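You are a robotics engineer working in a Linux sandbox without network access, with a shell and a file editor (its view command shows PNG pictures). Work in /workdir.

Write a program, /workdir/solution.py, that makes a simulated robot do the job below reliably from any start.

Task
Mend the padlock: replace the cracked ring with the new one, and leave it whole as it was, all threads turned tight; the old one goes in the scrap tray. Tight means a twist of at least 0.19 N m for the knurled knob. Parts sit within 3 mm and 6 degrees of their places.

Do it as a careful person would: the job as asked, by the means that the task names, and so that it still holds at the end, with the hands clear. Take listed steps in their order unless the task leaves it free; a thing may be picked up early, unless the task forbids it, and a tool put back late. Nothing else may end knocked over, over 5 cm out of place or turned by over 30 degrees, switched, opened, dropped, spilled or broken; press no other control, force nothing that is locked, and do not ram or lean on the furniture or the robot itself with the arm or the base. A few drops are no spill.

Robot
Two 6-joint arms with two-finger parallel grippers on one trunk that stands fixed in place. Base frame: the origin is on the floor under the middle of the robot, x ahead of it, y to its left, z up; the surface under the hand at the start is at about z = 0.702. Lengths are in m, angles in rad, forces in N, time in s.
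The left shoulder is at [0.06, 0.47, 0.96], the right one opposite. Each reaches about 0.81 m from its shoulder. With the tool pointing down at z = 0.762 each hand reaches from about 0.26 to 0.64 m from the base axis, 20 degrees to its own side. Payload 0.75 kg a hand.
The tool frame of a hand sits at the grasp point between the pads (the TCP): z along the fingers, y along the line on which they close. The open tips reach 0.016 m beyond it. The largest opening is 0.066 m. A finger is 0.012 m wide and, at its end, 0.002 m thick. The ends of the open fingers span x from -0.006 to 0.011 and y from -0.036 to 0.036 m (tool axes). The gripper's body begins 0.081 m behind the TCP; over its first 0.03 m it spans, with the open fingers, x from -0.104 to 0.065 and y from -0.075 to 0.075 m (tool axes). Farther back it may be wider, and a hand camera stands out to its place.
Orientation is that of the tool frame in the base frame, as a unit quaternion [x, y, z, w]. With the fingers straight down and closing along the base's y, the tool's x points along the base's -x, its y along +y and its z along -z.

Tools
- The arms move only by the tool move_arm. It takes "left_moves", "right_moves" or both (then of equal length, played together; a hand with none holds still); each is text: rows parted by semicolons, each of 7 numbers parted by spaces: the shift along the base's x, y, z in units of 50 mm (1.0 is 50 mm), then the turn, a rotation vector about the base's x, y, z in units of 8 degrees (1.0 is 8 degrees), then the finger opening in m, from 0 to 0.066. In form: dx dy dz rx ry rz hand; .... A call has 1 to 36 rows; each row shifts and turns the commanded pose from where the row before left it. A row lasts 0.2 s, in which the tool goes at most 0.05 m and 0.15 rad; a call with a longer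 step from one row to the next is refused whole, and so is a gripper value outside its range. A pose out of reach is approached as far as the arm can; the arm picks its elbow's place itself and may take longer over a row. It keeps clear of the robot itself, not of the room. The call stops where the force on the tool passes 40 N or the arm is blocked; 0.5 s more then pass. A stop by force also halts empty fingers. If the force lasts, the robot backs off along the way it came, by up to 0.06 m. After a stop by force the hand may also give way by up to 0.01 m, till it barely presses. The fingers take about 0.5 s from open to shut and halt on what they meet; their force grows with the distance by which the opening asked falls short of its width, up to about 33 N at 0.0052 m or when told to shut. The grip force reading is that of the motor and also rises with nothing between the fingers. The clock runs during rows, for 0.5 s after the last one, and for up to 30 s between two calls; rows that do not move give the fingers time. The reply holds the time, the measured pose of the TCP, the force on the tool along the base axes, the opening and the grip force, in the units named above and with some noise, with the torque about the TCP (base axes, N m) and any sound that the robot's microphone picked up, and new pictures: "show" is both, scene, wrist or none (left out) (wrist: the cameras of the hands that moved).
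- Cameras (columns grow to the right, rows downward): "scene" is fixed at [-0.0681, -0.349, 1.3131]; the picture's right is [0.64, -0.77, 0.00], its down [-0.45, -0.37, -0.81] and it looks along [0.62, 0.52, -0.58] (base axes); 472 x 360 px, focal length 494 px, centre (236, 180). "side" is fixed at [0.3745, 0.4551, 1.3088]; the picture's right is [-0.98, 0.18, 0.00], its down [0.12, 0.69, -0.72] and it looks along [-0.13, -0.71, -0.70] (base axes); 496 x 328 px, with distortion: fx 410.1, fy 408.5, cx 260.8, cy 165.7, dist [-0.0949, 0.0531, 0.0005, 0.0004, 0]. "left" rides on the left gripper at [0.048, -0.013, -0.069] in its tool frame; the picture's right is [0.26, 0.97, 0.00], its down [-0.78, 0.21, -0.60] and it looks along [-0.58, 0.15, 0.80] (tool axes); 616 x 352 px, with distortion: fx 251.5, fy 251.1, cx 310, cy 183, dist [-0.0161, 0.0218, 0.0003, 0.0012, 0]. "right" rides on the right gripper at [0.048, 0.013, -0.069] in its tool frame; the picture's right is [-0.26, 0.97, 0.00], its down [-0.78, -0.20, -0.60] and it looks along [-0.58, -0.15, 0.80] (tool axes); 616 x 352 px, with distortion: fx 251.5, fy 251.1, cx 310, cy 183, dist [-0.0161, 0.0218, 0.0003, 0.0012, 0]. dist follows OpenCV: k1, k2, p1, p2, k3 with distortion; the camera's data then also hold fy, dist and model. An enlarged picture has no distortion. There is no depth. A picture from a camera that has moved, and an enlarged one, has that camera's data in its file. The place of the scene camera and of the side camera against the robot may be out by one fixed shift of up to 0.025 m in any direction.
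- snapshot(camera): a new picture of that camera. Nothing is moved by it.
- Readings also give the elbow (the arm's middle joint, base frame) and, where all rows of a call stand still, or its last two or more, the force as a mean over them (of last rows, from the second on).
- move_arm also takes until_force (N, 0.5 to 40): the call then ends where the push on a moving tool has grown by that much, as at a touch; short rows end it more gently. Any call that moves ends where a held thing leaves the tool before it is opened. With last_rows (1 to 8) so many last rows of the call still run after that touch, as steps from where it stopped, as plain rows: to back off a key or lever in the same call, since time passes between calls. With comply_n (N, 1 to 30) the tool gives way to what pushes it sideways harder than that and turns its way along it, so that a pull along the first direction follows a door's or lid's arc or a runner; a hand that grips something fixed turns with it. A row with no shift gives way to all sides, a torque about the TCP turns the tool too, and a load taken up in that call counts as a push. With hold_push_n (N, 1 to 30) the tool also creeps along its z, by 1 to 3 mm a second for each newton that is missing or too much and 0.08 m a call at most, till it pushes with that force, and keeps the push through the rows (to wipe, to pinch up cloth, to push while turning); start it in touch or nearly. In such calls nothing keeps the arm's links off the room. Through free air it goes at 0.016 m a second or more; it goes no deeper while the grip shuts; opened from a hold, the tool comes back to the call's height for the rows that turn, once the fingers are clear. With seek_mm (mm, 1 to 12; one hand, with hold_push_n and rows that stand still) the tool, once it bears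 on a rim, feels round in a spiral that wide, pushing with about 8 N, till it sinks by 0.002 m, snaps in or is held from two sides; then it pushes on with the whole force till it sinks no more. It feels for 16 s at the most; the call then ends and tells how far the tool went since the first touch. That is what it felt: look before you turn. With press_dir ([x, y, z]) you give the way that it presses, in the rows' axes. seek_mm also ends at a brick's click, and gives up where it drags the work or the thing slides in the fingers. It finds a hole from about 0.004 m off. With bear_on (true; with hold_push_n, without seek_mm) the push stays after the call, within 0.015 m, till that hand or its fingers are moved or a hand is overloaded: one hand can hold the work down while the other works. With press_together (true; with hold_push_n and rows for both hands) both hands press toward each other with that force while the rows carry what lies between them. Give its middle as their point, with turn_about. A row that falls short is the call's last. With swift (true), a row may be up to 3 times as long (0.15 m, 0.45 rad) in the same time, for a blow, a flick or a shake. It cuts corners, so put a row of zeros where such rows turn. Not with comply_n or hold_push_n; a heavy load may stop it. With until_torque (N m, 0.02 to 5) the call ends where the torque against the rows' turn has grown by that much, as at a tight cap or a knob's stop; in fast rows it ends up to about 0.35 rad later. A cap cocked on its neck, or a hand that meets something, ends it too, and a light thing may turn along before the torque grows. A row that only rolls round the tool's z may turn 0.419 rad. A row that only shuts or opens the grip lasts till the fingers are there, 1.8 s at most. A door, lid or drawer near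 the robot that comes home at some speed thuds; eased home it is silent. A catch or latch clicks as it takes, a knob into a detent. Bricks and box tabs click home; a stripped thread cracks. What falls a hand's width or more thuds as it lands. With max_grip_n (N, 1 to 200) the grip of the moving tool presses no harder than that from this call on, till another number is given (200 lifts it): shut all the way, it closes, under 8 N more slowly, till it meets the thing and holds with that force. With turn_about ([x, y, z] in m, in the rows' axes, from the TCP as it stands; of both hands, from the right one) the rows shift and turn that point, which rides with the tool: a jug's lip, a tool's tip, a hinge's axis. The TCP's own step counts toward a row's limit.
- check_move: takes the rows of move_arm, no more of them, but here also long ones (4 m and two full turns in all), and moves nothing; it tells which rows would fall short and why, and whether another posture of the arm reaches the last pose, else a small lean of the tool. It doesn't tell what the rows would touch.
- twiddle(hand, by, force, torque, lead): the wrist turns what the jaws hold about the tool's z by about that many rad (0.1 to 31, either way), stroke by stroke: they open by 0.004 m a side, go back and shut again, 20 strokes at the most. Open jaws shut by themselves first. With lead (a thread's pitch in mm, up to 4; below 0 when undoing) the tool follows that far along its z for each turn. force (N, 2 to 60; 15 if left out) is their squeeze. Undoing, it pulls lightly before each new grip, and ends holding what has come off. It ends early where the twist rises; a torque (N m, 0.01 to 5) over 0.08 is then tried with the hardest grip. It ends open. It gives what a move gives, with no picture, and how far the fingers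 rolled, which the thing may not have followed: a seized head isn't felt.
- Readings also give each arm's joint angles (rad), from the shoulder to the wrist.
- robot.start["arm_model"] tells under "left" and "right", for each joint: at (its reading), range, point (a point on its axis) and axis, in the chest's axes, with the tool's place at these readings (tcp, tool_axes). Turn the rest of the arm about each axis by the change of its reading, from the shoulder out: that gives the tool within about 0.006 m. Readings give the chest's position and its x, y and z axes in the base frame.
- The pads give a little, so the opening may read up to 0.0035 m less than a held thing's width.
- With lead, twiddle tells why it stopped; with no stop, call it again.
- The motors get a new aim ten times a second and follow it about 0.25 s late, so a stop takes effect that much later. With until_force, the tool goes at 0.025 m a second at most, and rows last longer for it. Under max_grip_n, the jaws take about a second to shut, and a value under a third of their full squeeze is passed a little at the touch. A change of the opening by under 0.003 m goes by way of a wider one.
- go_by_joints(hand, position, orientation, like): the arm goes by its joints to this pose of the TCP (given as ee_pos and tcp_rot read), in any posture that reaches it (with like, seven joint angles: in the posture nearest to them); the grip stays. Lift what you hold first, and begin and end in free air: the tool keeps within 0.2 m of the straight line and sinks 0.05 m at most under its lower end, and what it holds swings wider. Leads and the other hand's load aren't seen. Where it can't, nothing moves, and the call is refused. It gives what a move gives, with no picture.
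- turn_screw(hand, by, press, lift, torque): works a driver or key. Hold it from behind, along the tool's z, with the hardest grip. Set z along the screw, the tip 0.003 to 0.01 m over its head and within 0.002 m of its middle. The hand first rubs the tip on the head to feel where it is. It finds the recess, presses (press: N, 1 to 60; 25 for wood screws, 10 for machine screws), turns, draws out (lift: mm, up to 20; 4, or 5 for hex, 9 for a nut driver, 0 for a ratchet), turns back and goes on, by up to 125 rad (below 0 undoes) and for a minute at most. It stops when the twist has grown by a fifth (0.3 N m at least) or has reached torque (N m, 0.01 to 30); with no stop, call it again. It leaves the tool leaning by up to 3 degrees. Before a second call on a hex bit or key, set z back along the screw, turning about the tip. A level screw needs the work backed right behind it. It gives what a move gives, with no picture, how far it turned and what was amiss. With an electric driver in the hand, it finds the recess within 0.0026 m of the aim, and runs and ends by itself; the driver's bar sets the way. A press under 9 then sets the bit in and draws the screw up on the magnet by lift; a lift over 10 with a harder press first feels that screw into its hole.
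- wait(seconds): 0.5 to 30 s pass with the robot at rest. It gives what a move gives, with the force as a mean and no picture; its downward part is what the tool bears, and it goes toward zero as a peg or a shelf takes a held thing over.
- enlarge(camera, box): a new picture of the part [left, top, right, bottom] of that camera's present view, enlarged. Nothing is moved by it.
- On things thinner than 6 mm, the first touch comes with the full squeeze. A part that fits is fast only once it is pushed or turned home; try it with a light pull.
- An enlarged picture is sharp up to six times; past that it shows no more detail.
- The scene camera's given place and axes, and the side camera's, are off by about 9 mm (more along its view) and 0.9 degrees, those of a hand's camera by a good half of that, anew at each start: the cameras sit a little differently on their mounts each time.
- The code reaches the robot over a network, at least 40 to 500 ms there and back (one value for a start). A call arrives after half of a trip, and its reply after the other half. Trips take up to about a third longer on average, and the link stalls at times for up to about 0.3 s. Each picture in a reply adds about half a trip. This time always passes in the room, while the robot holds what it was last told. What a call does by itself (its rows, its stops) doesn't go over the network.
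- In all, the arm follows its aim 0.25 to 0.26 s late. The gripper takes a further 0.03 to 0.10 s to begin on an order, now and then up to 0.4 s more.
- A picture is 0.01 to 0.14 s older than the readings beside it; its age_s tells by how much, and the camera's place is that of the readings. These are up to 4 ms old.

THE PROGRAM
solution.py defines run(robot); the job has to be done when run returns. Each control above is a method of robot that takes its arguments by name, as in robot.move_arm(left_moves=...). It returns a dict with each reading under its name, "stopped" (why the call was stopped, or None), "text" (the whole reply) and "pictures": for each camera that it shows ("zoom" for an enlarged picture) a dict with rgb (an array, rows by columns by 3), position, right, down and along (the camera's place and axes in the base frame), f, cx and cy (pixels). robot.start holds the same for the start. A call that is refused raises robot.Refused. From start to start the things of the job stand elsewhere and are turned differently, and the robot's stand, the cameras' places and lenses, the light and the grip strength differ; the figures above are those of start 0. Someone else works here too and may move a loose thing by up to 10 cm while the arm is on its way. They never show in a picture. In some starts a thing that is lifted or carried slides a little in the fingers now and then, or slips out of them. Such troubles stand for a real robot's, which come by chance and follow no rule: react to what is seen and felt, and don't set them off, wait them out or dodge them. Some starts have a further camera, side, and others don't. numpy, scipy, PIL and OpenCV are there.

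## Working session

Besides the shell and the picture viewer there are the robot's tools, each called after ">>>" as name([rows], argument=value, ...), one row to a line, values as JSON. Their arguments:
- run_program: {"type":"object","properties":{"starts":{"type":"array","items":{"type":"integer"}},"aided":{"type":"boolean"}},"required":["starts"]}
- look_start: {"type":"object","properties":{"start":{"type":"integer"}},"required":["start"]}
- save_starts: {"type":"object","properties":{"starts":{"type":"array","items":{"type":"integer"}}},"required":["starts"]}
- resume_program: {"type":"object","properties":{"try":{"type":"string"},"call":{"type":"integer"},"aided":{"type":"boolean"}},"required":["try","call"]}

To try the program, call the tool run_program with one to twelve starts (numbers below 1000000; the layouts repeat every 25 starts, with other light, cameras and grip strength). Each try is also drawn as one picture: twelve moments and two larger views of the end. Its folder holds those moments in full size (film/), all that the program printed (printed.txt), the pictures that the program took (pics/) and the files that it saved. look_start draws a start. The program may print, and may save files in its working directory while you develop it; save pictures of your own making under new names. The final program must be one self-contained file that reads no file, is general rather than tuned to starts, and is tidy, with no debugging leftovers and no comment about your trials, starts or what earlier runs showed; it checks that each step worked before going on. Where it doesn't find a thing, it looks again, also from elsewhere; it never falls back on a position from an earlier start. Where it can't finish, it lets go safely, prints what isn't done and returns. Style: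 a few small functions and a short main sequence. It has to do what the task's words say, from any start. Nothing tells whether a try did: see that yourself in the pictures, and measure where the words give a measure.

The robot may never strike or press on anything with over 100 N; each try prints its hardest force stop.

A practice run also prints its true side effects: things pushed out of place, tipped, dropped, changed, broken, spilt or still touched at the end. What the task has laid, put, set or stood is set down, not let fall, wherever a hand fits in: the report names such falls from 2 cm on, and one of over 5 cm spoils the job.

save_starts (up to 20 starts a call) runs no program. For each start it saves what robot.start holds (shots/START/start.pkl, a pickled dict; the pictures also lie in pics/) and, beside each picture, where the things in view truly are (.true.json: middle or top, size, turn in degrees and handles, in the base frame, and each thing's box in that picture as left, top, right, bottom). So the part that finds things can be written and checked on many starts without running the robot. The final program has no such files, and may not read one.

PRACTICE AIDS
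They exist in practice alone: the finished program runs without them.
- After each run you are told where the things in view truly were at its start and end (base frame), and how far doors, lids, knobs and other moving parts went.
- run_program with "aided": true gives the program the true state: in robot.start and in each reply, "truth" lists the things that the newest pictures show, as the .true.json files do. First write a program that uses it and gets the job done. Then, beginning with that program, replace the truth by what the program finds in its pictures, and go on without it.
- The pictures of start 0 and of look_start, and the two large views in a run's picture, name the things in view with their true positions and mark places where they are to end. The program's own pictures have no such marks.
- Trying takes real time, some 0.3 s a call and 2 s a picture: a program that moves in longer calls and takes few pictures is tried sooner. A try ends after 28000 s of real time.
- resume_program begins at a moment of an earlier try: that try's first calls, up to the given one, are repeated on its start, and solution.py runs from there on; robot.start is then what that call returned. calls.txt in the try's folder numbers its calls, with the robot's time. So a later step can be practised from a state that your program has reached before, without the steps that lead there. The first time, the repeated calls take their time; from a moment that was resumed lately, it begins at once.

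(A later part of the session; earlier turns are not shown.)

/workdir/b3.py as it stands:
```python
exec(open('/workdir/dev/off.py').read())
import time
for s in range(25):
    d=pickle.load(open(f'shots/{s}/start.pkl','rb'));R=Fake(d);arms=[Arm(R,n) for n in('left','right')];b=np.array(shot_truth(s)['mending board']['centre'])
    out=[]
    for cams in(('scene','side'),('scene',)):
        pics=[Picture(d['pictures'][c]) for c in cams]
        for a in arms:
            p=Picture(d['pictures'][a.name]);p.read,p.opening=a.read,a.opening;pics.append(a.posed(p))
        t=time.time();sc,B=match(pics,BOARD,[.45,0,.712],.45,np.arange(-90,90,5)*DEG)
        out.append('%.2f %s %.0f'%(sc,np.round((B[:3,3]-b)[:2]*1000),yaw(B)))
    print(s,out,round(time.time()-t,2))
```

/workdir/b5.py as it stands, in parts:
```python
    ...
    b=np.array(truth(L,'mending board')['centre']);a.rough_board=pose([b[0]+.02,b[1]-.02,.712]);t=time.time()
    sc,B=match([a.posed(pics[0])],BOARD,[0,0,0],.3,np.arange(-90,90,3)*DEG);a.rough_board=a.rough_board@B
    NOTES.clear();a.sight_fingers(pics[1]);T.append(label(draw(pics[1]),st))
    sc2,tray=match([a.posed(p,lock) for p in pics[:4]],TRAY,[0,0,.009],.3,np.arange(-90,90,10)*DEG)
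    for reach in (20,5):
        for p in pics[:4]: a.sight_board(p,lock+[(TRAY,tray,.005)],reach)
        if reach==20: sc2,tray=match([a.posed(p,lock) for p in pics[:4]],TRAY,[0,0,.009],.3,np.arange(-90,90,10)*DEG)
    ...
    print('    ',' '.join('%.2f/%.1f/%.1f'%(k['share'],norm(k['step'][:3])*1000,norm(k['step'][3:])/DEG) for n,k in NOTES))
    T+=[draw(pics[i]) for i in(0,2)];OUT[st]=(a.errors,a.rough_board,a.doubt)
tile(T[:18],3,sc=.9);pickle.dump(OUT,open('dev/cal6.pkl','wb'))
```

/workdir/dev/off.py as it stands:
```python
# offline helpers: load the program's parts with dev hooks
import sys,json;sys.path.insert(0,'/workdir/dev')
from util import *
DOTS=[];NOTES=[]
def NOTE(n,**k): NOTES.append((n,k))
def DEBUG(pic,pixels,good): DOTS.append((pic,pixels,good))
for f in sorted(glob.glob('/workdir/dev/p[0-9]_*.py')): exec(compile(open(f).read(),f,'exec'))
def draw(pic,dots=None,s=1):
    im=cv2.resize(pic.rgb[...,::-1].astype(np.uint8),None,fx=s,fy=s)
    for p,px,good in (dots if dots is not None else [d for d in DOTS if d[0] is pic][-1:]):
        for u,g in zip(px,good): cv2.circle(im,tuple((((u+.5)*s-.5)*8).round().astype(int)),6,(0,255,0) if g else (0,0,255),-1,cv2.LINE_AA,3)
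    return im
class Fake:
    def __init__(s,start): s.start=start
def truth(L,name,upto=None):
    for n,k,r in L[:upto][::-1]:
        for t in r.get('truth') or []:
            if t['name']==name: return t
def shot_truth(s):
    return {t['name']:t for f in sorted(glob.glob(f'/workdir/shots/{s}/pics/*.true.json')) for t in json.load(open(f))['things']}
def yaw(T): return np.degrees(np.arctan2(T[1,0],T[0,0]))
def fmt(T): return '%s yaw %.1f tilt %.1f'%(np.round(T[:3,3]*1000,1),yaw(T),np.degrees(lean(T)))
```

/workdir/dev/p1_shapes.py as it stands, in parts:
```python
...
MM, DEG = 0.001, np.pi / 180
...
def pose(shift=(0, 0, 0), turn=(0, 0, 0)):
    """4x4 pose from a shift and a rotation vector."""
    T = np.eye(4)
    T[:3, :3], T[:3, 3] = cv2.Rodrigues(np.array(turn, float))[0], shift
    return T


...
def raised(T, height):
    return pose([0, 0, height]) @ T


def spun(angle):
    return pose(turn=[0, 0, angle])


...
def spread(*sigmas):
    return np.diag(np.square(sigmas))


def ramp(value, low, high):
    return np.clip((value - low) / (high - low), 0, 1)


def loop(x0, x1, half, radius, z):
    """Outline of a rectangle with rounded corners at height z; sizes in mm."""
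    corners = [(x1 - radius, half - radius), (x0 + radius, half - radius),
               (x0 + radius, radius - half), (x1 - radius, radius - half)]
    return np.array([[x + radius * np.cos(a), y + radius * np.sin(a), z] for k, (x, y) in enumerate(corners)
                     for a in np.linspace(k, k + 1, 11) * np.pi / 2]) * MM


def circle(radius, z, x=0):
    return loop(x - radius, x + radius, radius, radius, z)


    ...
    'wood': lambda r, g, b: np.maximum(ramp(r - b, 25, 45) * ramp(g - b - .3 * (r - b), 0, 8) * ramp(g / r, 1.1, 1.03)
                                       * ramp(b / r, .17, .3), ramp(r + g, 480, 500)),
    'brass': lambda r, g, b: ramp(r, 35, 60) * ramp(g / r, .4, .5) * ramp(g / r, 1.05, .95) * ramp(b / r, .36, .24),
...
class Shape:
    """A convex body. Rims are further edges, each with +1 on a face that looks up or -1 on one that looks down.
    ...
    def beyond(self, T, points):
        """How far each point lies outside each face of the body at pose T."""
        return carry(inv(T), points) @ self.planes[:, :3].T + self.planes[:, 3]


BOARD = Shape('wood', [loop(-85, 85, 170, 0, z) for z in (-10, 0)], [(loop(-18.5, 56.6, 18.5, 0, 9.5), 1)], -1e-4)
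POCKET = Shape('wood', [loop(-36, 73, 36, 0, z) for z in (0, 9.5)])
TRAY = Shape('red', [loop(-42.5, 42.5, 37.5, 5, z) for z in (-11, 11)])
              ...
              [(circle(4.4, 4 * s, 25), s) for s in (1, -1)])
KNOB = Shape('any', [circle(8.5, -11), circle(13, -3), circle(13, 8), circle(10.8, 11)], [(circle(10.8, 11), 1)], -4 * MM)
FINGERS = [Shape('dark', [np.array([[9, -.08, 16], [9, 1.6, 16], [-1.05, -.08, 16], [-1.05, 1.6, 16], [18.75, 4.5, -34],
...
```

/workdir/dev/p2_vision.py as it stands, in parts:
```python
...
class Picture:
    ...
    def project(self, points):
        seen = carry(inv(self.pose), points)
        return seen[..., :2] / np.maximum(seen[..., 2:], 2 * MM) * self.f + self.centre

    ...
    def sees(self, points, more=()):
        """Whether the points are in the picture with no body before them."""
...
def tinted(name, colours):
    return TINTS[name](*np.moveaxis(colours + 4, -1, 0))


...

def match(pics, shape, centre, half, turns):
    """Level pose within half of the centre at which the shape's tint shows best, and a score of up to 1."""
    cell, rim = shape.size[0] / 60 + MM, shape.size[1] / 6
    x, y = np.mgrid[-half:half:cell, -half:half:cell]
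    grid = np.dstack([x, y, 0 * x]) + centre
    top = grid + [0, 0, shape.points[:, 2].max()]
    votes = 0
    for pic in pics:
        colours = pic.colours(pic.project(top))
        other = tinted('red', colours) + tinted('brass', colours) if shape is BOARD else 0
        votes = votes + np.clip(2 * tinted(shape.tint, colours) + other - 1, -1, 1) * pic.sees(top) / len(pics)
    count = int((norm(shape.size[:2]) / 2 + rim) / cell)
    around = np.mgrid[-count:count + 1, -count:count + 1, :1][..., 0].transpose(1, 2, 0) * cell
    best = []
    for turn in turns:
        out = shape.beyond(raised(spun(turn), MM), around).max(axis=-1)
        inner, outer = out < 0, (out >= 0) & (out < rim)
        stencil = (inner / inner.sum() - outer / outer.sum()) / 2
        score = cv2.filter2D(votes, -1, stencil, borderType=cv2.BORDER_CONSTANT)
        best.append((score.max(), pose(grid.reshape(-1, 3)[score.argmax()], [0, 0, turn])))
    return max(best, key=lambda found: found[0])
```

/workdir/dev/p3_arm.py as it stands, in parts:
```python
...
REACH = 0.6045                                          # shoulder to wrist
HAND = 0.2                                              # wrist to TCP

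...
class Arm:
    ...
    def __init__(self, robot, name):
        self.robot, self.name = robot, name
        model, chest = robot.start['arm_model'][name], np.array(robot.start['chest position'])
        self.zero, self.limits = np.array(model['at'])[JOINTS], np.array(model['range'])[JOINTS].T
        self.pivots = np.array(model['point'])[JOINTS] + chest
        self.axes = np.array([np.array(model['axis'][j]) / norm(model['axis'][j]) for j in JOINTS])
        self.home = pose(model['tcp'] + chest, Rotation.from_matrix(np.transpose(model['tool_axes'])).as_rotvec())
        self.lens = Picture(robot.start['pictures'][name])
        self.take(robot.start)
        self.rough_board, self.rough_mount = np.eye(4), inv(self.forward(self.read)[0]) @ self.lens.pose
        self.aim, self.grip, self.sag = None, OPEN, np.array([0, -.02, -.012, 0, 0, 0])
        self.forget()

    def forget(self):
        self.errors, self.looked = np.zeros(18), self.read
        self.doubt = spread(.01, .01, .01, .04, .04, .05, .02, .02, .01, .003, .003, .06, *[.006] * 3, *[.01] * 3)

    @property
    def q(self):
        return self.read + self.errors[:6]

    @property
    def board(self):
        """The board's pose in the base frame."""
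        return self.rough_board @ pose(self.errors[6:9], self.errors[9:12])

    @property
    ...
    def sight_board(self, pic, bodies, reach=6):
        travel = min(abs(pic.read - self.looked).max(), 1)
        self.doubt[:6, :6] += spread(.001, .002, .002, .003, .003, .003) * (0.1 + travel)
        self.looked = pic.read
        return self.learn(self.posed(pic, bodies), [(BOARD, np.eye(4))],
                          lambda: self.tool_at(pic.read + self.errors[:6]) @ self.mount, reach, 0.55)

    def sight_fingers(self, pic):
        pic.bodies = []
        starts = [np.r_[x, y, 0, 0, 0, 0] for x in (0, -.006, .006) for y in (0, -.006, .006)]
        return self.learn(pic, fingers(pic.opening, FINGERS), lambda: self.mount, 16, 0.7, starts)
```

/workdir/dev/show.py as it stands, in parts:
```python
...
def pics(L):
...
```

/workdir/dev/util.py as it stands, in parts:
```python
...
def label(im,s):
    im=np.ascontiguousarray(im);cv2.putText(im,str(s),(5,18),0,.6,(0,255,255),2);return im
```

View /workdir/v/a.png

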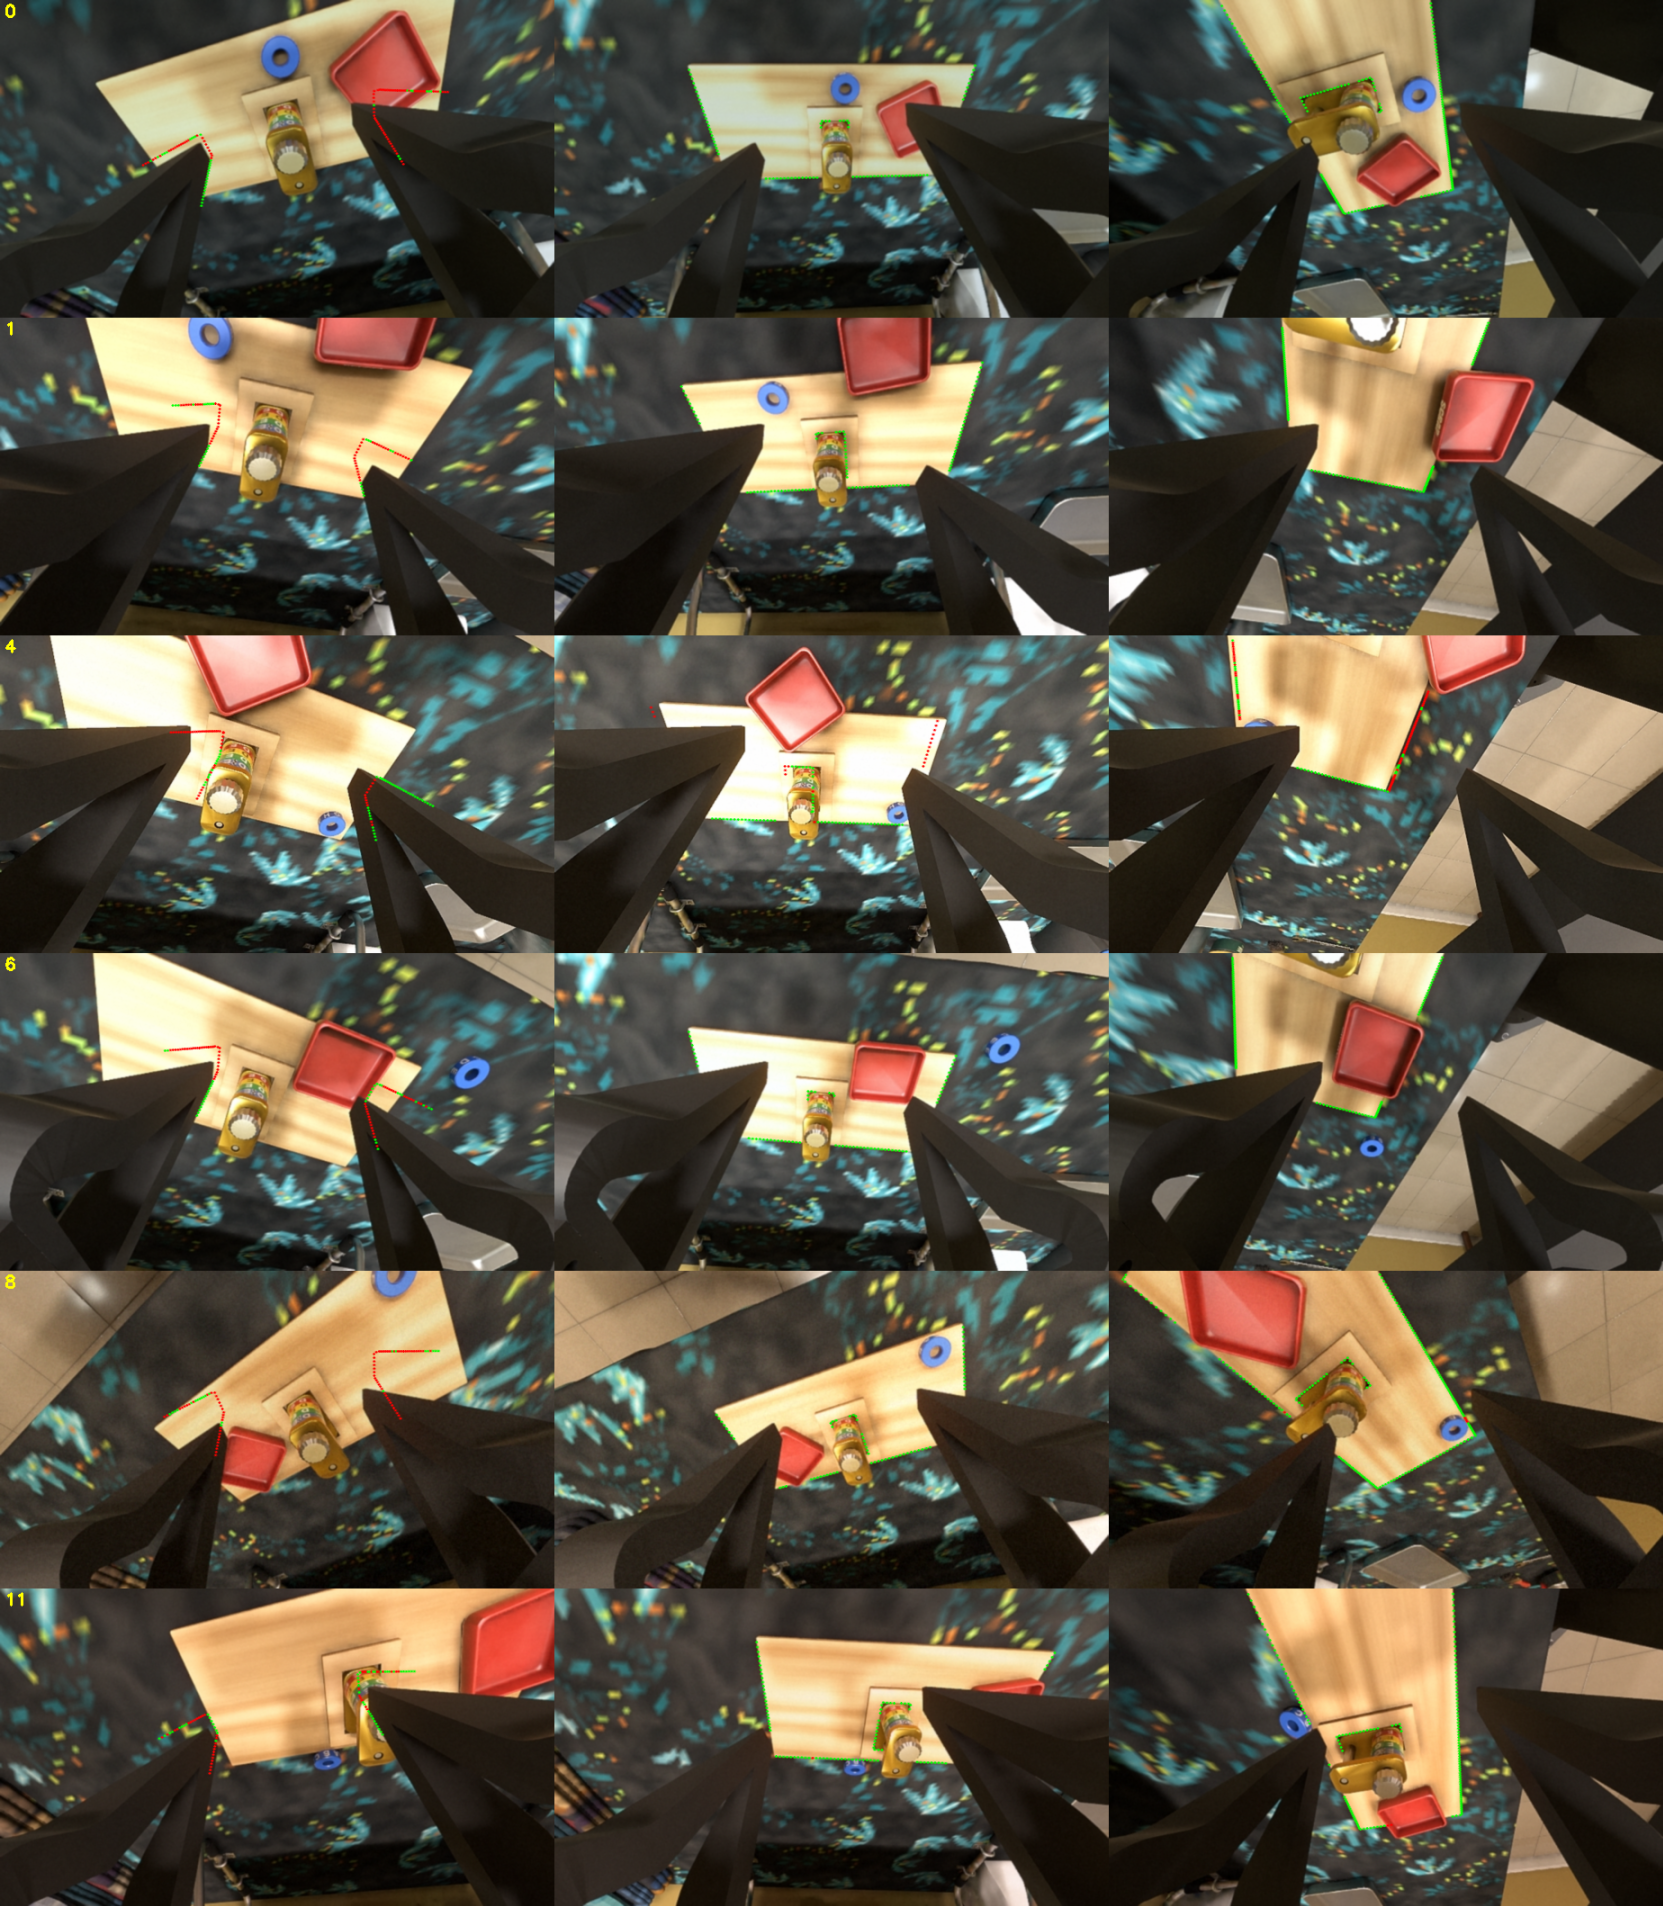

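```bash
cd /workdir && python3 - <<'E'
s=open('dev/p1_shapes.py').read()
s=s.replace("""for z in (-10, 0)], [(loop(-18.5, 56.6, 18.5, 0, 9.5), 1)], -1e-4)""","""for z in (-10, 0)],
              [(loop(-85, 85, 170, 0, 0)[::-1], 1), (loop(-18.5, 56.6, 18.5, 0, 9.5), 1)], -0.1 * MM)""")
open('dev/p1_shapes.py','w').write(s)
s=open('dev/p3_arm.py').read()
s=s.replace("spread(.01, .01, .01, .04, .04, .05, .02, .02, .01, .003, .003, .06,","spread(.01, .01, .01, .05, .05, .05, .02, .02, .01, .003, .003, .1,")
open('dev/p3_arm.py','w').write(s)
s=open('b5.py').read()
s=s.replace("T.append(label(draw(pics[1]),st))","").replace("T+=[draw(pics[i]) for i in(0,2)]","T+=[draw(pics[0]),draw(pics[2]),(np.dstack([tinted(c,pics[0].rgb) for c in('brass','wood','red')])*255).astype('u1')]*(st in(4,20,21,23))").replace("sc=.9","sc=.7")
open('b5.py','w').write(s)
E
python3 b5.py
```

```text
0 0.35 0.49 [-3. -2. -3.] [ -3   0  -1  27 -26 -45  -5  24  -1  -1   0 -29   1   0  -2   7   4  13] 2.6
     0.99/2.9/0.8 1.00/6.5/4.6 1.00/2.2/0.1 1.00/1.5/0.2 1.00/0.6/0.2 1.00/1.2/0.1 1.00/0.6/0.1 1.00/1.1/0.1 1.00/0.3/0.1 0.99/1.0/0.1
1 0.43 0.61 [ 0. -0.  0.] [ -2  -9 -20 -27 -26 -59  21 -26   8   1   0 -47  -3  -4   5   3  -1  -6] 2.7
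     0.97/7.6/0.4 0.99/10.8/3.6 0.99/3.4/0.3 0.99/1.3/0.2 1.00/0.5/0.2 1.00/1.2/0.2 1.00/1.0/0.1 1.00/0.9/0.1 1.00/0.4/0.1 0.95/3.6/0.5
4 0.39 0.51 [-2.  2. -2.] [  -7    4    3    3   17  -20  -30   -8   -4    0   -2 -354    4    3    7    7   -5    1] 2.6
     1.00/8.0/0.3 0.38/15.9/7.8 0.32/5.4/3.9 1.00/32.3/19.8 0.95/3.5/0.5 0.91/7.8/0.1 0.99/1.0/0.1 1.00/1.4/0.2 1.00/0.6/0.2 0.99/2.6/0.2
6 0.39 0.73 [-1. -1. -3.] [ -7  -5 -14  68  40  -6 -21 -29   4   1   1  -3  -3  -3  -6 -16  -5   4] 3.0
     1.00/7.3/0.5 0.94/19.0/3.4 0.97/2.0/0.4 0.98/4.3/0.9 0.99/1.7/0.6 0.96/2.0/0.2 0.99/1.3/0.2 1.00/1.2/0.1 0.98/0.5/0.2 0.99/6.0/0.4
8 0.37 0.64 [ 0.  2. -3.] [ -7  -8  -5  67   3 -31 -27  20   1  -2  -2 -85  -6  -4  -8   9   5   5] 3.1
     0.99/11.1/0.5 0.99/12.5/7.7 0.98/2.0/0.2 0.97/2.3/0.3 1.00/1.0/0.2 1.00/1.3/0.1 1.00/0.2/0.1 0.97/1.1/0.1 1.00/0.7/0.1 0.94/2.4/0.7
11 0.42 0.28 [-8. -5. -3.] [  3  -5  -2 -35   1 -47  13   1   3  -1   0  52  -4   0   3   0   5  11] 2.8
     0.98/4.7/0.6 1.00/4.3/1.9 1.00/1.1/0.2 1.00/2.1/0.4 1.00/0.4/0.2 1.00/1.6/0.2 0.99/0.4/0.0 0.99/1.1/0.1 1.00/0.2/0.1 0.91/0.8/0.1
14 0.46 0.45 [-1.  0. -3.] [  3   0   1 -56  32  26  13  20   0  -2   1  15  -1   1  11  -3  -3  -6] 2.5
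     0.95/10.6/0.3 0.97/5.3/3.6 0.96/1.3/0.1 0.91/2.1/0.4 0.99/1.1/0.2 0.95/1.5/0.2 0.97/0.4/0.1 0.91/1.2/0.0 0.99/0.6/0.1 0.96/4.0/0.2
18 0.45 0.54 [-3.  1. -3.] [  0   5   1 -72  28 -37  14 -32  -3   1  -1  82  -4  -4   1   7  -5   2] 2.7
     1.00/7.1/0.4 0.96/11.3/4.9 1.00/2.2/0.1 1.00/1.7/0.4 1.00/0.6/0.1 0.99/2.7/0.3 1.00/0.6/0.1 1.00/1.1/0.1 1.00/0.4/0.1 1.00/1.2/0.3
19 0.45 0.47 [-1. -0. -3.] [ -1  -1   6 -40   7 -37  13  11  -2   0   0 -45   1  -1  -4  -9   2  -2] 2.3
     0.98/4.5/0.2 0.94/4.2/2.5 0.96/2.3/0.1 0.98/2.1/0.4 1.00/0.1/0.2 0.97/1.6/0.2 0.97/0.6/0.1 0.98/1.0/0.0 1.00/0.1/0.1 0.96/2.5/0.1
20 0.44 0.40 [-0.  1. -3.] [  1   3  -8   9   8  20  -6 -11  -1   0  -1 -60   1  -4  13   3   4  -3] 2.6
     0.99/13.9/0.4 0.97/11.3/5.0 1.00/1.2/0.2 0.97/0.6/0.1 0.98/1.2/0.3 0.99/1.5/0.4 1.00/0.7/0.1 0.97/0.5/0.1 1.00/1.1/0.3 0.93/3.2/0.1
21 0.48 0.33 [-0.  1. -3.] [  0  -4 -12  43  -2   5  -7 -30   3   1   1  34  -3   3   0   5  -6   0] 2.7
     0.97/4.9/0.3 0.95/11.0/3.2 0.94/1.4/0.2 0.98/1.1/0.1 0.96/0.9/0.2 0.98/2.1/0.3 0.95/0.7/0.1 0.98/0.8/0.1 0.96/0.6/0.2 0.87/4.0/0.3
23 0.27 0.32 [ 4. -3. -3.] [ -7  -1   3  14 -26 -57   3  37  -3  -1  -1  61   1  -1   1   4   4   2] 2.5
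     1.00/2.2/0.2 0.91/22.1/1.9 0.99/4.5/0.3 1.00/1.6/0.3 1.00/0.4/0.1 0.98/2.4/0.1 1.00/0.6/0.1 1.00/1.0/0.1 1.00/0.4/0.1 0.94/1.5/0.2
```

View /workdir/v/a.png

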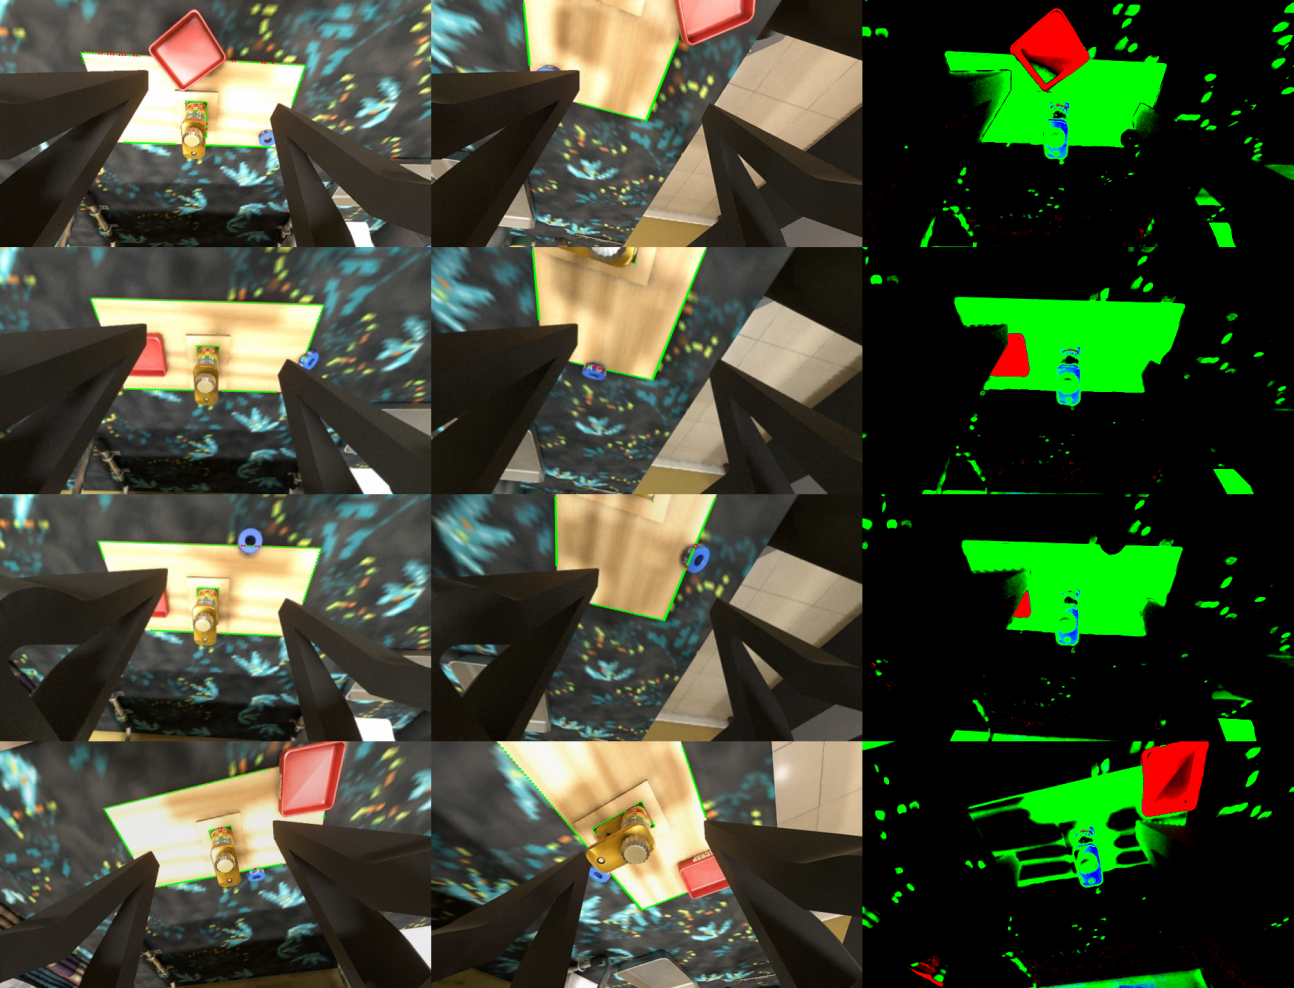

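```bash
cd /workdir && python3 - <<'E'
s=open('dev/p1_shapes.py').read()
a=s.index("BOARD = ");b=s.index("POCKET =")
s=s[:a]+'''BOARD = Shape('wood', [loop(-85, 85, 170, 0, z) for z in (-10, 0)])
BOARD_TOP = Shape('wood', [BOARD.points], [(loop(-18.5, 56.6, 18.5, 0, 9.5), 1)], above=-0.1 * MM)
'''+s[b:]
s=s.replace("ramp(r + g, 480, 500)","ramp(np.minimum(r, g), 185, 205)").replace("[(circle(10.8, 11), 1)]","[(circle(10.8, 11)[::-1], 1)]")
open('dev/p1_shapes.py','w').write(s)
s=open('dev/p2_vision.py').read()
a=s.index("def match(")
s=s[:a]+'''def match(pics, shape, centre, half, turns):
    """Level pose within half of the centre at which the shape's tint stands out best, and a score of up to 1."""
    def mean(area):
        sums = [cv2.filter2D(layer, -1, area / area.sum(), borderType=cv2.BORDER_CONSTANT) for layer in (votes, views)]
        return sums[0] / (sums[1] + 0.1)

    cell, rim = shape.size[0] / 60 + MM, shape.size[1] / 6
    x, y = np.mgrid[-half:half:cell, -half:half:cell]
    grid = np.dstack([x, y, 0 * x]) + centre
    top = grid + [0, 0, shape.points[:, 2].max()]
    votes, views = 0.0, 0.0
    for pic in pics:
        colours, seen = pic.colours(pic.project(top)), pic.sees(top)
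        load = tinted('red', colours) + tinted('brass', colours) if shape is BOARD else 0
        votes, views = votes + np.clip(2 * tinted(shape.tint, colours) + load - 1, -1, 1) * seen, views + seen
    count = int((norm(shape.size[:2]) / 2 + rim) / cell)
    around = np.mgrid[-count:count + 1, -count:count + 1, :1][..., 0].transpose(1, 2, 0) * cell
    best = []
    for turn in turns:
        out = shape.beyond(raised(spun(turn), MM), around).max(axis=-1)
        score = (mean(out < 0) - mean((out >= 0) & (out < rim))) / 2
        best.append((score.max(), pose(grid.reshape(-1, 3)[score.argmax()], [0, 0, turn])))
    return max(best, key=lambda found: found[0])


'''
open('dev/p2_vision.py','w').write(s)
s=open('dev/p3_arm.py').read()
s=s.replace("[(BOARD, np.eye(4))],","[(BOARD if reach > 10 else BOARD_TOP, np.eye(4))],")
a=s.index("        self.forget()");b=s.index("    @property\n    def q(")
s=s[:a]+"        self.errors, self.doubt, self.looked = np.zeros(18), FIRST_DOUBT, self.read\n\n"+s[b:]
s=s.replace("HAND = 0.2 ","FIRST_DOUBT = spread(*[.008] * 3, *[.05] * 3, .02, .02, .01, .003, .003, .1, *[.006] * 3, *[.01] * 3)\nHAND = 0.2 ")
s=s.replace("self.doubt[:6, :6] += spread(.001, .002, .002, .003, .003, .003) * (0.1 + travel)","self.doubt = self.doubt + spread(.001, .002, .002, .003, .003, .003, *[0] * 12) * (0.1 + travel)")
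open('dev/p3_arm.py','w').write(s)
s=open('b5.py').read()
s=s.replace("        for p in pics[:4]: a.sight_board","        if reach==5: a.doubt=FIRST_DOUBT;a.sight_fingers(pics[1])\n        for p in pics[:4]: a.sight_board")
open('b5.py','w').write(s)
E
python3 b3.py | cut -c1-70; python3 b5.py
```

```text
0 ['0.70 [ 8. -5.] 0', '0.66 [-7. -9.] 0'] 0.97
1 ['0.67 [ 4. 18.] 0', '0.64 [-11. -24.] 0'] 0.94
2 ['0.65 [-11. -13.] 0', '0.63 [-19.  21.] 0'] 1.0
3 ['0.69 [-3. 17.] 0', '0.72 [16. 13.] 0'] 1.01
4 ['0.65 [ 4. -6.] 0', '0.72 [  0. -25.] 0'] 0.85
5 ['0.73 [  4. -21.] 0', '0.67 [ 12. -21.] 0'] 0.86
6 ['0.68 [-23.   6.] 0', '0.70 [-310.  178.] 0'] 0.97
7 ['0.74 [ 1. 10.] 0', '0.74 [ 4. 13.] 0'] 0.86
8 ['0.66 [-241.  -47.] 0', '0.65 [  0. -24.] 0'] 0.99
9 ['0.72 [12.  2.] 0', '0.70 [16.  2.] 0'] 0.84
10 ['0.77 [1. 6.] 0', '0.75 [ 1. -2.] 0'] 0.84
11 ['0.68 [12. -9.] 0', '0.63 [20. -2.] 0'] 0.87
12 ['0.69 [-3. -6.] 0', '0.64 [-19.   2.] 0'] 0.88
13 ['0.74 [  8. -13.] 0', '0.70 [  4. -13.] 0'] 1.0
14 ['0.67 [  4. -17.] -5', '0.66 [  8. -37.] 0'] 0.97
15 ['0.67 [12. -2.] -5', '0.68 [20. 10.] 0'] 0.93
16 ['0.68 [ 4. -2.] 0', '0.60 [ 0. 37.] 0'] 0.94
17 ['0.70 [1. 6.] 0', '0.64 [-3.  2.] -5'] 0.88
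18 ['0.71 [-3. 18.] 0', '0.69 [-7. -1.] 0'] 0.87
19 ['0.78 [8. 2.] 0', '0.76 [8. 2.] 0'] 0.86
20 ['0.77 [-3. -2.] 0', '0.75 [-3. -2.] 0'] 0.89
21 ['0.67 [ 4. -2.] 0', '0.66 [23. -9.] 0'] 1.06
22 ['0.68 [12. -9.] 0', '0.69 [12. -9.] 0'] 1.08
23 ['0.74 [-11. -13.] 0', '0.70 [-11. -13.] 0'] 1.06
24 ['0.67 [16. -6.] 5', '0.71 [-3. 17.] 5'] 1.09
0 0.72 0.81 [-3. -2. -3.] [ -7   0  -4  25 -25 -40  -3  22  -1   1   1  15   1   0  -2   6   3  14] 3.7
     0.99/2.9/0.8 1.00/5.5/2.8 1.00/3.5/0.3 1.00/0.5/0.5 1.00/0.7/0.2 0.99/0.0/0.1 1.00/1.5/0.3 1.00/1.1/0.1 1.00/0.8/0.1 1.00/0.3/0.1 0.98/0.3/0.1
1 0.68 0.87 [ 0. -0.  0.] [ -6  -3  -5 -29 -49 -51  25 -25   0   0   1 -34  -3  -4   5   2   0  -6] 3.5
     0.97/7.6/0.4 0.98/11.7/4.4 0.95/4.7/0.5 0.99/0.3/0.4 1.00/1.0/0.3 0.97/0.1/0.2 1.00/2.0/0.6 1.00/1.6/0.1 1.00/1.0/0.3 1.00/0.7/0.3 0.98/2.5/0.5
4 0.64 0.72 [ 0.  0. -2.] [ -1   3  -1   3  23 -16 -11  -1  -2   0  -1 -96   4   2   7   6  -6   1] 3.7
     1.00/8.0/0.3 0.95/4.3/5.1 0.98/2.9/0.5 1.00/2.6/0.5 0.99/0.8/0.2 0.99/0.1/0.2 0.95/2.0/0.6 0.98/0.7/0.2 1.00/1.6/0.4 0.99/0.5/0.2 0.99/2.2/0.2
6 0.66 0.86 [-1. -1. -3.] [ -6  -6  -4  65  27 -12 -21 -14   2   0   1  -6  -3  -4  -6 -16  -7   4] 3.6
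     1.00/7.3/0.5 0.98/3.9/2.4 0.99/3.4/0.4 1.00/3.1/0.7 0.99/4.0/0.8 1.00/0.1/0.1 1.00/2.1/0.6 0.98/1.1/0.3 1.00/1.8/0.3 0.99/0.4/0.2 1.00/0.5/0.0
8 0.71 0.76 [252. 169.  -3.] [  1  -4   0 -19 -67 -13  20  10  10   0   2   4  -3  -4  -8   3 -21   5] 3.3
     0.99/11.1/0.5 0.80/17.2/1.9 0.96/2.0/0.8 0.00/0.0/0.0 0.61/15.5/1.7 0.99/0.3/0.3 0.12/1.3/0.3 0.20/2.7/0.9 0.00/0.0/0.0 0.47/14.0/1.7 0.00/0.0/0.0
11 0.74 0.62 [-8. -5. -3.] [  2  -5  -1 -38  -3 -46  15  -3   3   0   1  50  -4   0   3  -1   4  12] 3.3
     0.98/4.7/0.6 0.99/7.0/2.9 0.99/1.8/0.1 1.00/1.2/0.8 1.00/0.5/0.2 0.98/0.0/0.0 0.98/1.2/0.2 1.00/0.1/0.1 0.99/0.9/0.2 1.00/0.7/0.2 0.91/0.8/0.2
14 0.72 0.82 [ 1.  0. -3.] [  7   0  -6 -56  39  28  14  19   2  -2   2  15  -1   1  11  -4  -3  -7] 3.4
     0.95/10.6/0.3 0.96/7.1/3.8 0.93/1.6/0.4 0.90/0.7/0.6 1.00/1.5/0.5 0.95/0.1/0.2 0.96/1.2/0.1 1.00/0.5/0.1 0.90/1.2/0.2 0.99/0.6/0.1 1.00/3.3/0.2
18 0.71 0.76 [-0. -1. -3.] [  7   3   0 -73  32 -40  12 -29   0   1   1  93  -4  -4   1   6  -5   2] 3.6
     1.00/7.1/0.4 0.95/9.9/4.9 1.00/1.8/0.4 1.00/0.7/0.5 1.00/0.9/0.2 0.99/0.0/0.1 1.00/2.3/0.4 1.00/1.1/0.1 1.00/0.6/0.1 1.00/0.2/0.0 1.00/0.4/0.1
19 0.74 0.83 [ 1. -0. -3.] [  3  -1   0 -40  13 -33  13  13   0  -1   1 -44   1  -1  -4 -10   3  -2] 3.5
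     0.98/4.5/0.2 0.95/7.9/2.8 0.94/2.0/0.4 0.98/0.7/0.5 1.00/0.2/0.2 0.99/0.0/0.1 0.99/1.5/0.2 1.00/0.7/0.2 0.98/1.1/0.2 1.00/0.4/0.2 1.00/2.1/0.1
20 0.72 0.76 [-0.  1. -3.] [-1  2 -3  9  4 28 -4 -6 -1  0  0  3  1 -4 13  3  3 -4] 4.0
     0.99/13.9/0.4 0.98/7.2/2.1 1.00/1.6/0.5 0.99/0.5/0.2 1.00/1.8/0.4 0.99/0.1/0.2 0.99/1.3/0.5 1.00/0.6/0.1 0.97/0.5/0.3 0.99/1.3/0.3 1.00/1.1/0.1
21 0.75 0.74 [-0.  1. -3.] [ -4  -5  -2  44 -17  15  -2 -24   1   0   1  50  -3   3   0   5  -6   0] 3.4
     0.97/4.9/0.3 0.96/7.6/2.8 0.92/1.4/0.4 0.98/1.1/0.2 0.95/0.7/0.3 0.97/0.0/0.2 0.99/1.7/0.4 1.00/0.5/0.1 0.98/1.0/0.2 0.95/0.4/0.2 0.99/1.4/0.2
23 0.71 0.71 [-1. -0. -3.] [ -5  -2   0  15 -24 -57   4  23  -2   0   1  61   1  -1   1   4   4   3] 3.7
     1.00/2.2/0.2 1.00/7.4/2.2 1.00/4.0/0.3 1.00/2.2/0.5 1.00/1.3/0.3 1.00/0.1/0.1 0.96/2.8/0.1 0.98/1.4/0.3 0.99/1.2/0.2 1.00/0.6/0.1 0.94/1.7/0.2
```

```bash
cd /workdir && python3 - <<'E'
s=open('dev/p2_vision.py').read()
a=s.index("def match(")
s=s[:a]+'''def square(half, cell):
    """Points of a level grid round the origin."""
    count = int(half / cell)
    return np.mgrid[-count:count + 1, -count:count + 1, :1][..., 0].transpose(1, 2, 0) * cell


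def match(pics, shape, centre, half, turns):
    """Level pose within half of the centre at which the shape's tint stands out best, and a score of up to 1."""
    def mean(area):
        sums = [cv2.filter2D(layer, -1, area / area.sum())[near] for layer in (votes, views)]
        return sums[0] / (sums[1] + 0.5)

    cell, rim, radius = shape.size[0] / 60 + MM, shape.size[1] / 6, norm(shape.size[:2]) / 2
    grid, around = square(half + radius + rim, cell) + centre, square(radius + rim, cell)
    near, top = abs(grid - centre).max(axis=-1) < half, grid + [0, 0, shape.points[:, 2].max()]
    votes, views = 0.0, 0.0
    for pic in pics:
        colours, seen = pic.colours(pic.project(top)), pic.sees(top)
        load = tinted('red', colours) + 3 * tinted('brass', colours) if shape is BOARD else 0
        votes, views = votes + (2 * tinted(shape.tint, colours) + load - 1) * seen, views + seen
    best = []
    for turn in turns:
        out = shape.beyond(raised(spun(turn), MM), around).max(axis=-1)
        score = (mean(out < 0) - mean((out >= 0) & (out < rim))) / 2
        best.append((score.max(), pose(grid[near][score.argmax()], [0, 0, turn])))
    return max(best, key=lambda found: found[0])


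'''
open('dev/p2_vision.py','w').write(s)
s=open('b5.py').read().replace("[0,0,0],.3,np.arange(-90,90,3)","[0,0,0],.08,np.arange(-18,19,2)").replace("[0,0,.009],.3,","[0,0,.009],.25,")
open('b5.py','w').write(s)
s=open('b3.py').read().replace("[.45,0,.712],.45","[.45,0,.712],.35");open('b3.py','w').write(s)
E
python3 b3.py | cut -c1-60 | paste - -; python3 b5.py | cut -c1-130
```

```text
0 ['0.64 [10. -4.] 0', '0.55 [-6. -8.] 0'] 1.11	1 ['0.62 [ 6. 19.] 0', '0.53 [-6. 12.] 5'] 1.19
2 ['0.61 [-10.  -0.] 0', '0.54 [-17.  19.] 0'] 1.13	3 ['0.63 [-2. 19.] 0', '0.62 [14. 15.] 0'] 1.24
4 ['0.61 [ 2. -8.] 0', '0.60 [  2. -23.] 0'] 1.14	5 ['0.67 [  6. -20.] 0', '0.56 [ 10. -20.] 0'] 1.29
6 ['0.63 [-25.   7.] 0', '0.54 [-29.  -8.] 5'] 1.11	7 ['0.68 [-2. 11.] 0', '0.63 [ 6. 15.] 0'] 1.14
8 ['0.62 [  6. -19.] 5', '0.57 [  2. -27.] 0'] 1.12	9 ['0.65 [13.  4.] 0', '0.60 [17.  4.] 0'] 1.3
10 ['0.69 [-2.  7.] 0', '0.63 [ 2. -0.] 0'] 1.31	11 ['0.64 [ 10. -19.] 0', '0.53 [17. -0.] 0'] 1.26
12 ['0.63 [-6. -8.] 0', '0.54 [-17.   4.] 0'] 1.14	13 ['0.68 [  6. -12.] 0', '0.60 [  6. -12.] 0'] 1.21
14 ['0.60 [  6. -16.] -5', '0.55 [ 10. -35.] 0'] 1.32	15 ['0.62 [14. -0.] -5', '0.58 [21. 11.] 0'] 1.28
16 ['0.63 [ 2. -0.] 0', '0.52 [ 2. 34.] 0'] 1.41	17 ['0.63 [-2.  7.] 0', '0.53 [-2. -0.] -5'] 1.19
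18 ['0.65 [-6. 19.] 0', '0.58 [-6.  0.] 0'] 1.17	19 ['0.74 [10. -0.] 0', '0.66 [10. -0.] 0'] 1.09
20 ['0.72 [-2. -0.] 0', '0.65 [-6. -0.] 0'] 1.24	21 ['0.63 [10. -4.] 0', '0.57 [ 21. -12.] 0'] 1.14
22 ['0.62 [ 14. -15.] 0', '0.57 [ 10. -15.] 0'] 1.11	23 ['0.68 [-13. -15.] 0', '0.61 [-13. -15.] 0'] 1.11
24 ['0.63 [13. -8.] 5', '0.60 [-2. 11.] 5'] 1.37	
0 0.45 0.69 [-2. -1. -3.] [ -7   0  -4  25 -25 -40   1  21  -1   1   1 -19   1   0  -2   6   3  14] 4.3
     0.99/2.9/0.8 1.00/4.3/3.9 1.00/3.2/0.3 0.99/0.5/0.5 1.00/0.7/0.1 0.99/0.1/0.1 1.00/1.4/0.3 1.00/1.1/0.1 1.00/0.8/0.1 1.00/0.3
1 0.43 0.76 [ 1. -0.  0.] [ -6  -3  -5 -29 -49 -51  24 -26   0   0   1 -16  -3  -4   5   2   0  -6] 4.1
     0.97/7.6/0.4 0.98/12.1/4.7 0.94/4.6/0.5 0.99/0.4/0.4 1.00/1.0/0.3 0.97/0.1/0.2 1.00/2.1/0.6 1.00/1.6/0.2 1.00/1.0/0.3 1.00/0.
4 0.40 0.59 [-7. 12. -2.] [  -6    1    0   -4    8    1  -23  -10   -1    0    1 -289    4    3    7    7  -10    1] 3.9
     1.00/8.0/0.3 0.74/24.5/13.4 0.55/7.3/1.4 0.65/1.2/0.4 0.78/1.2/0.6 0.99/0.1/0.1 0.89/4.1/1.7 0.81/2.5/1.3 1.00/1.5/1.2 0.99/2
6 0.39 0.77 [-1. -3. -3.] [ -6  -6  -4  65  26 -11 -21 -15   2   0   1  -6  -3  -4  -6 -16  -7   4] 4.5
     1.00/7.3/0.5 0.98/4.7/2.4 0.99/3.3/0.4 1.00/3.1/0.7 0.99/3.9/0.8 1.00/0.1/0.1 1.00/2.0/0.6 0.98/1.1/0.3 1.00/1.8/0.3 0.99/0.4
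8 0.38 0.70 [-2.  3. -3.] [ -7  -2  -5  61  -6 -22 -26  18  -3   0  -1 -62  -6  -4  -8   8   4   5] 4.4
     0.99/11.1/0.5 0.99/10.7/5.6 0.98/2.2/0.3 0.97/2.2/0.7 1.00/1.4/0.3 0.99/0.0/0.2 1.00/2.9/0.4 1.00/1.5/0.2 0.97/1.0/0.2 1.00/0
11 0.44 0.51 [-8. -5. -3.] [  1  -5  -1 -38  -3 -46  14  -1   3   0   1  66  -4   0   3  -1   4  12] 4.3
     0.98/4.7/0.6 0.99/5.5/2.9 0.99/1.9/0.1 1.00/1.2/0.8 1.00/0.6/0.3 0.98/0.0/0.0 0.98/1.3/0.2 1.00/0.1/0.1 0.99/0.8/0.2 1.00/0.7
14 0.44 0.70 [-1.  1. -3.] [  7   0  -6 -56  39  28  13  21   2  -2   2  15  -1   1  11  -4  -3  -7] 4.2
     0.95/10.6/0.3 0.95/5.8/3.8 0.93/1.5/0.4 0.90/0.7/0.6 1.00/1.6/0.5 0.95/0.1/0.2 0.96/1.3/0.1 1.00/0.6/0.1 0.90/1.2/0.2 0.99/0.
18 0.43 0.67 [-2. -1. -3.] [  7   2   0 -73  32 -39  14 -26   0   1   1  92  -4  -4   1   6  -5   2] 4.0
     1.00/7.1/0.4 0.95/7.0/5.0 1.00/2.0/0.4 1.00/0.7/0.5 1.00/0.9/0.2 0.99/0.0/0.1 1.00/2.1/0.4 1.00/1.0/0.0 1.00/0.6/0.1 1.00/0.2
19 0.46 0.71 [-1.  0. -3.] [  3  -1   0 -40  13 -33  12  12   0  -1   1 -26   1  -1  -4 -10   2  -2] 4.5
     0.98/4.5/0.2 0.95/6.8/3.1 0.94/1.9/0.4 0.98/0.7/0.5 1.00/0.2/0.2 0.99/0.0/0.1 0.99/1.5/0.2 1.00/0.7/0.2 0.98/1.1/0.2 1.00/0.4
20 0.43 0.64 [ 0.  1. -3.] [-1  2 -3  9  4 28 -1 -7 -1  0  0  3  1 -4 13  3  3 -4] 4.2
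     0.99/13.9/0.4 0.98/8.1/2.1 1.00/1.6/0.5 0.97/0.5/0.2 1.00/1.8/0.4 0.99/0.1/0.2 0.99/1.5/0.5 1.00/0.7/0.1 0.97/0.6/0.3 0.99/1.
21 0.47 0.60 [ 0.  1. -3.] [ -4  -5  -2  44 -17  15   1 -24   1   0   1  33  -3   3   0   5  -6   0] 4.1
     0.97/4.9/0.3 0.96/9.7/2.6 0.92/1.4/0.4 0.99/1.3/0.2 0.95/0.7/0.3 0.97/0.0/0.2 0.99/1.7/0.4 1.00/0.6/0.1 0.99/1.0/0.2 0.96/0.4
23 0.43 0.57 [-0. -0. -3.] [ -5  -2   0  15 -24 -57   3  22  -1   0   1  44   1  -1   1   4   4   3] 3.9
     1.00/2.2/0.2 0.99/6.2/2.2 1.00/3.8/0.3 1.00/2.2/0.5 1.00/1.2/0.3 1.00/0.1/0.1 0.96/2.7/0.1 0.98/1.4/0.3 0.99/1.2/0.3 1.00/0.5
```

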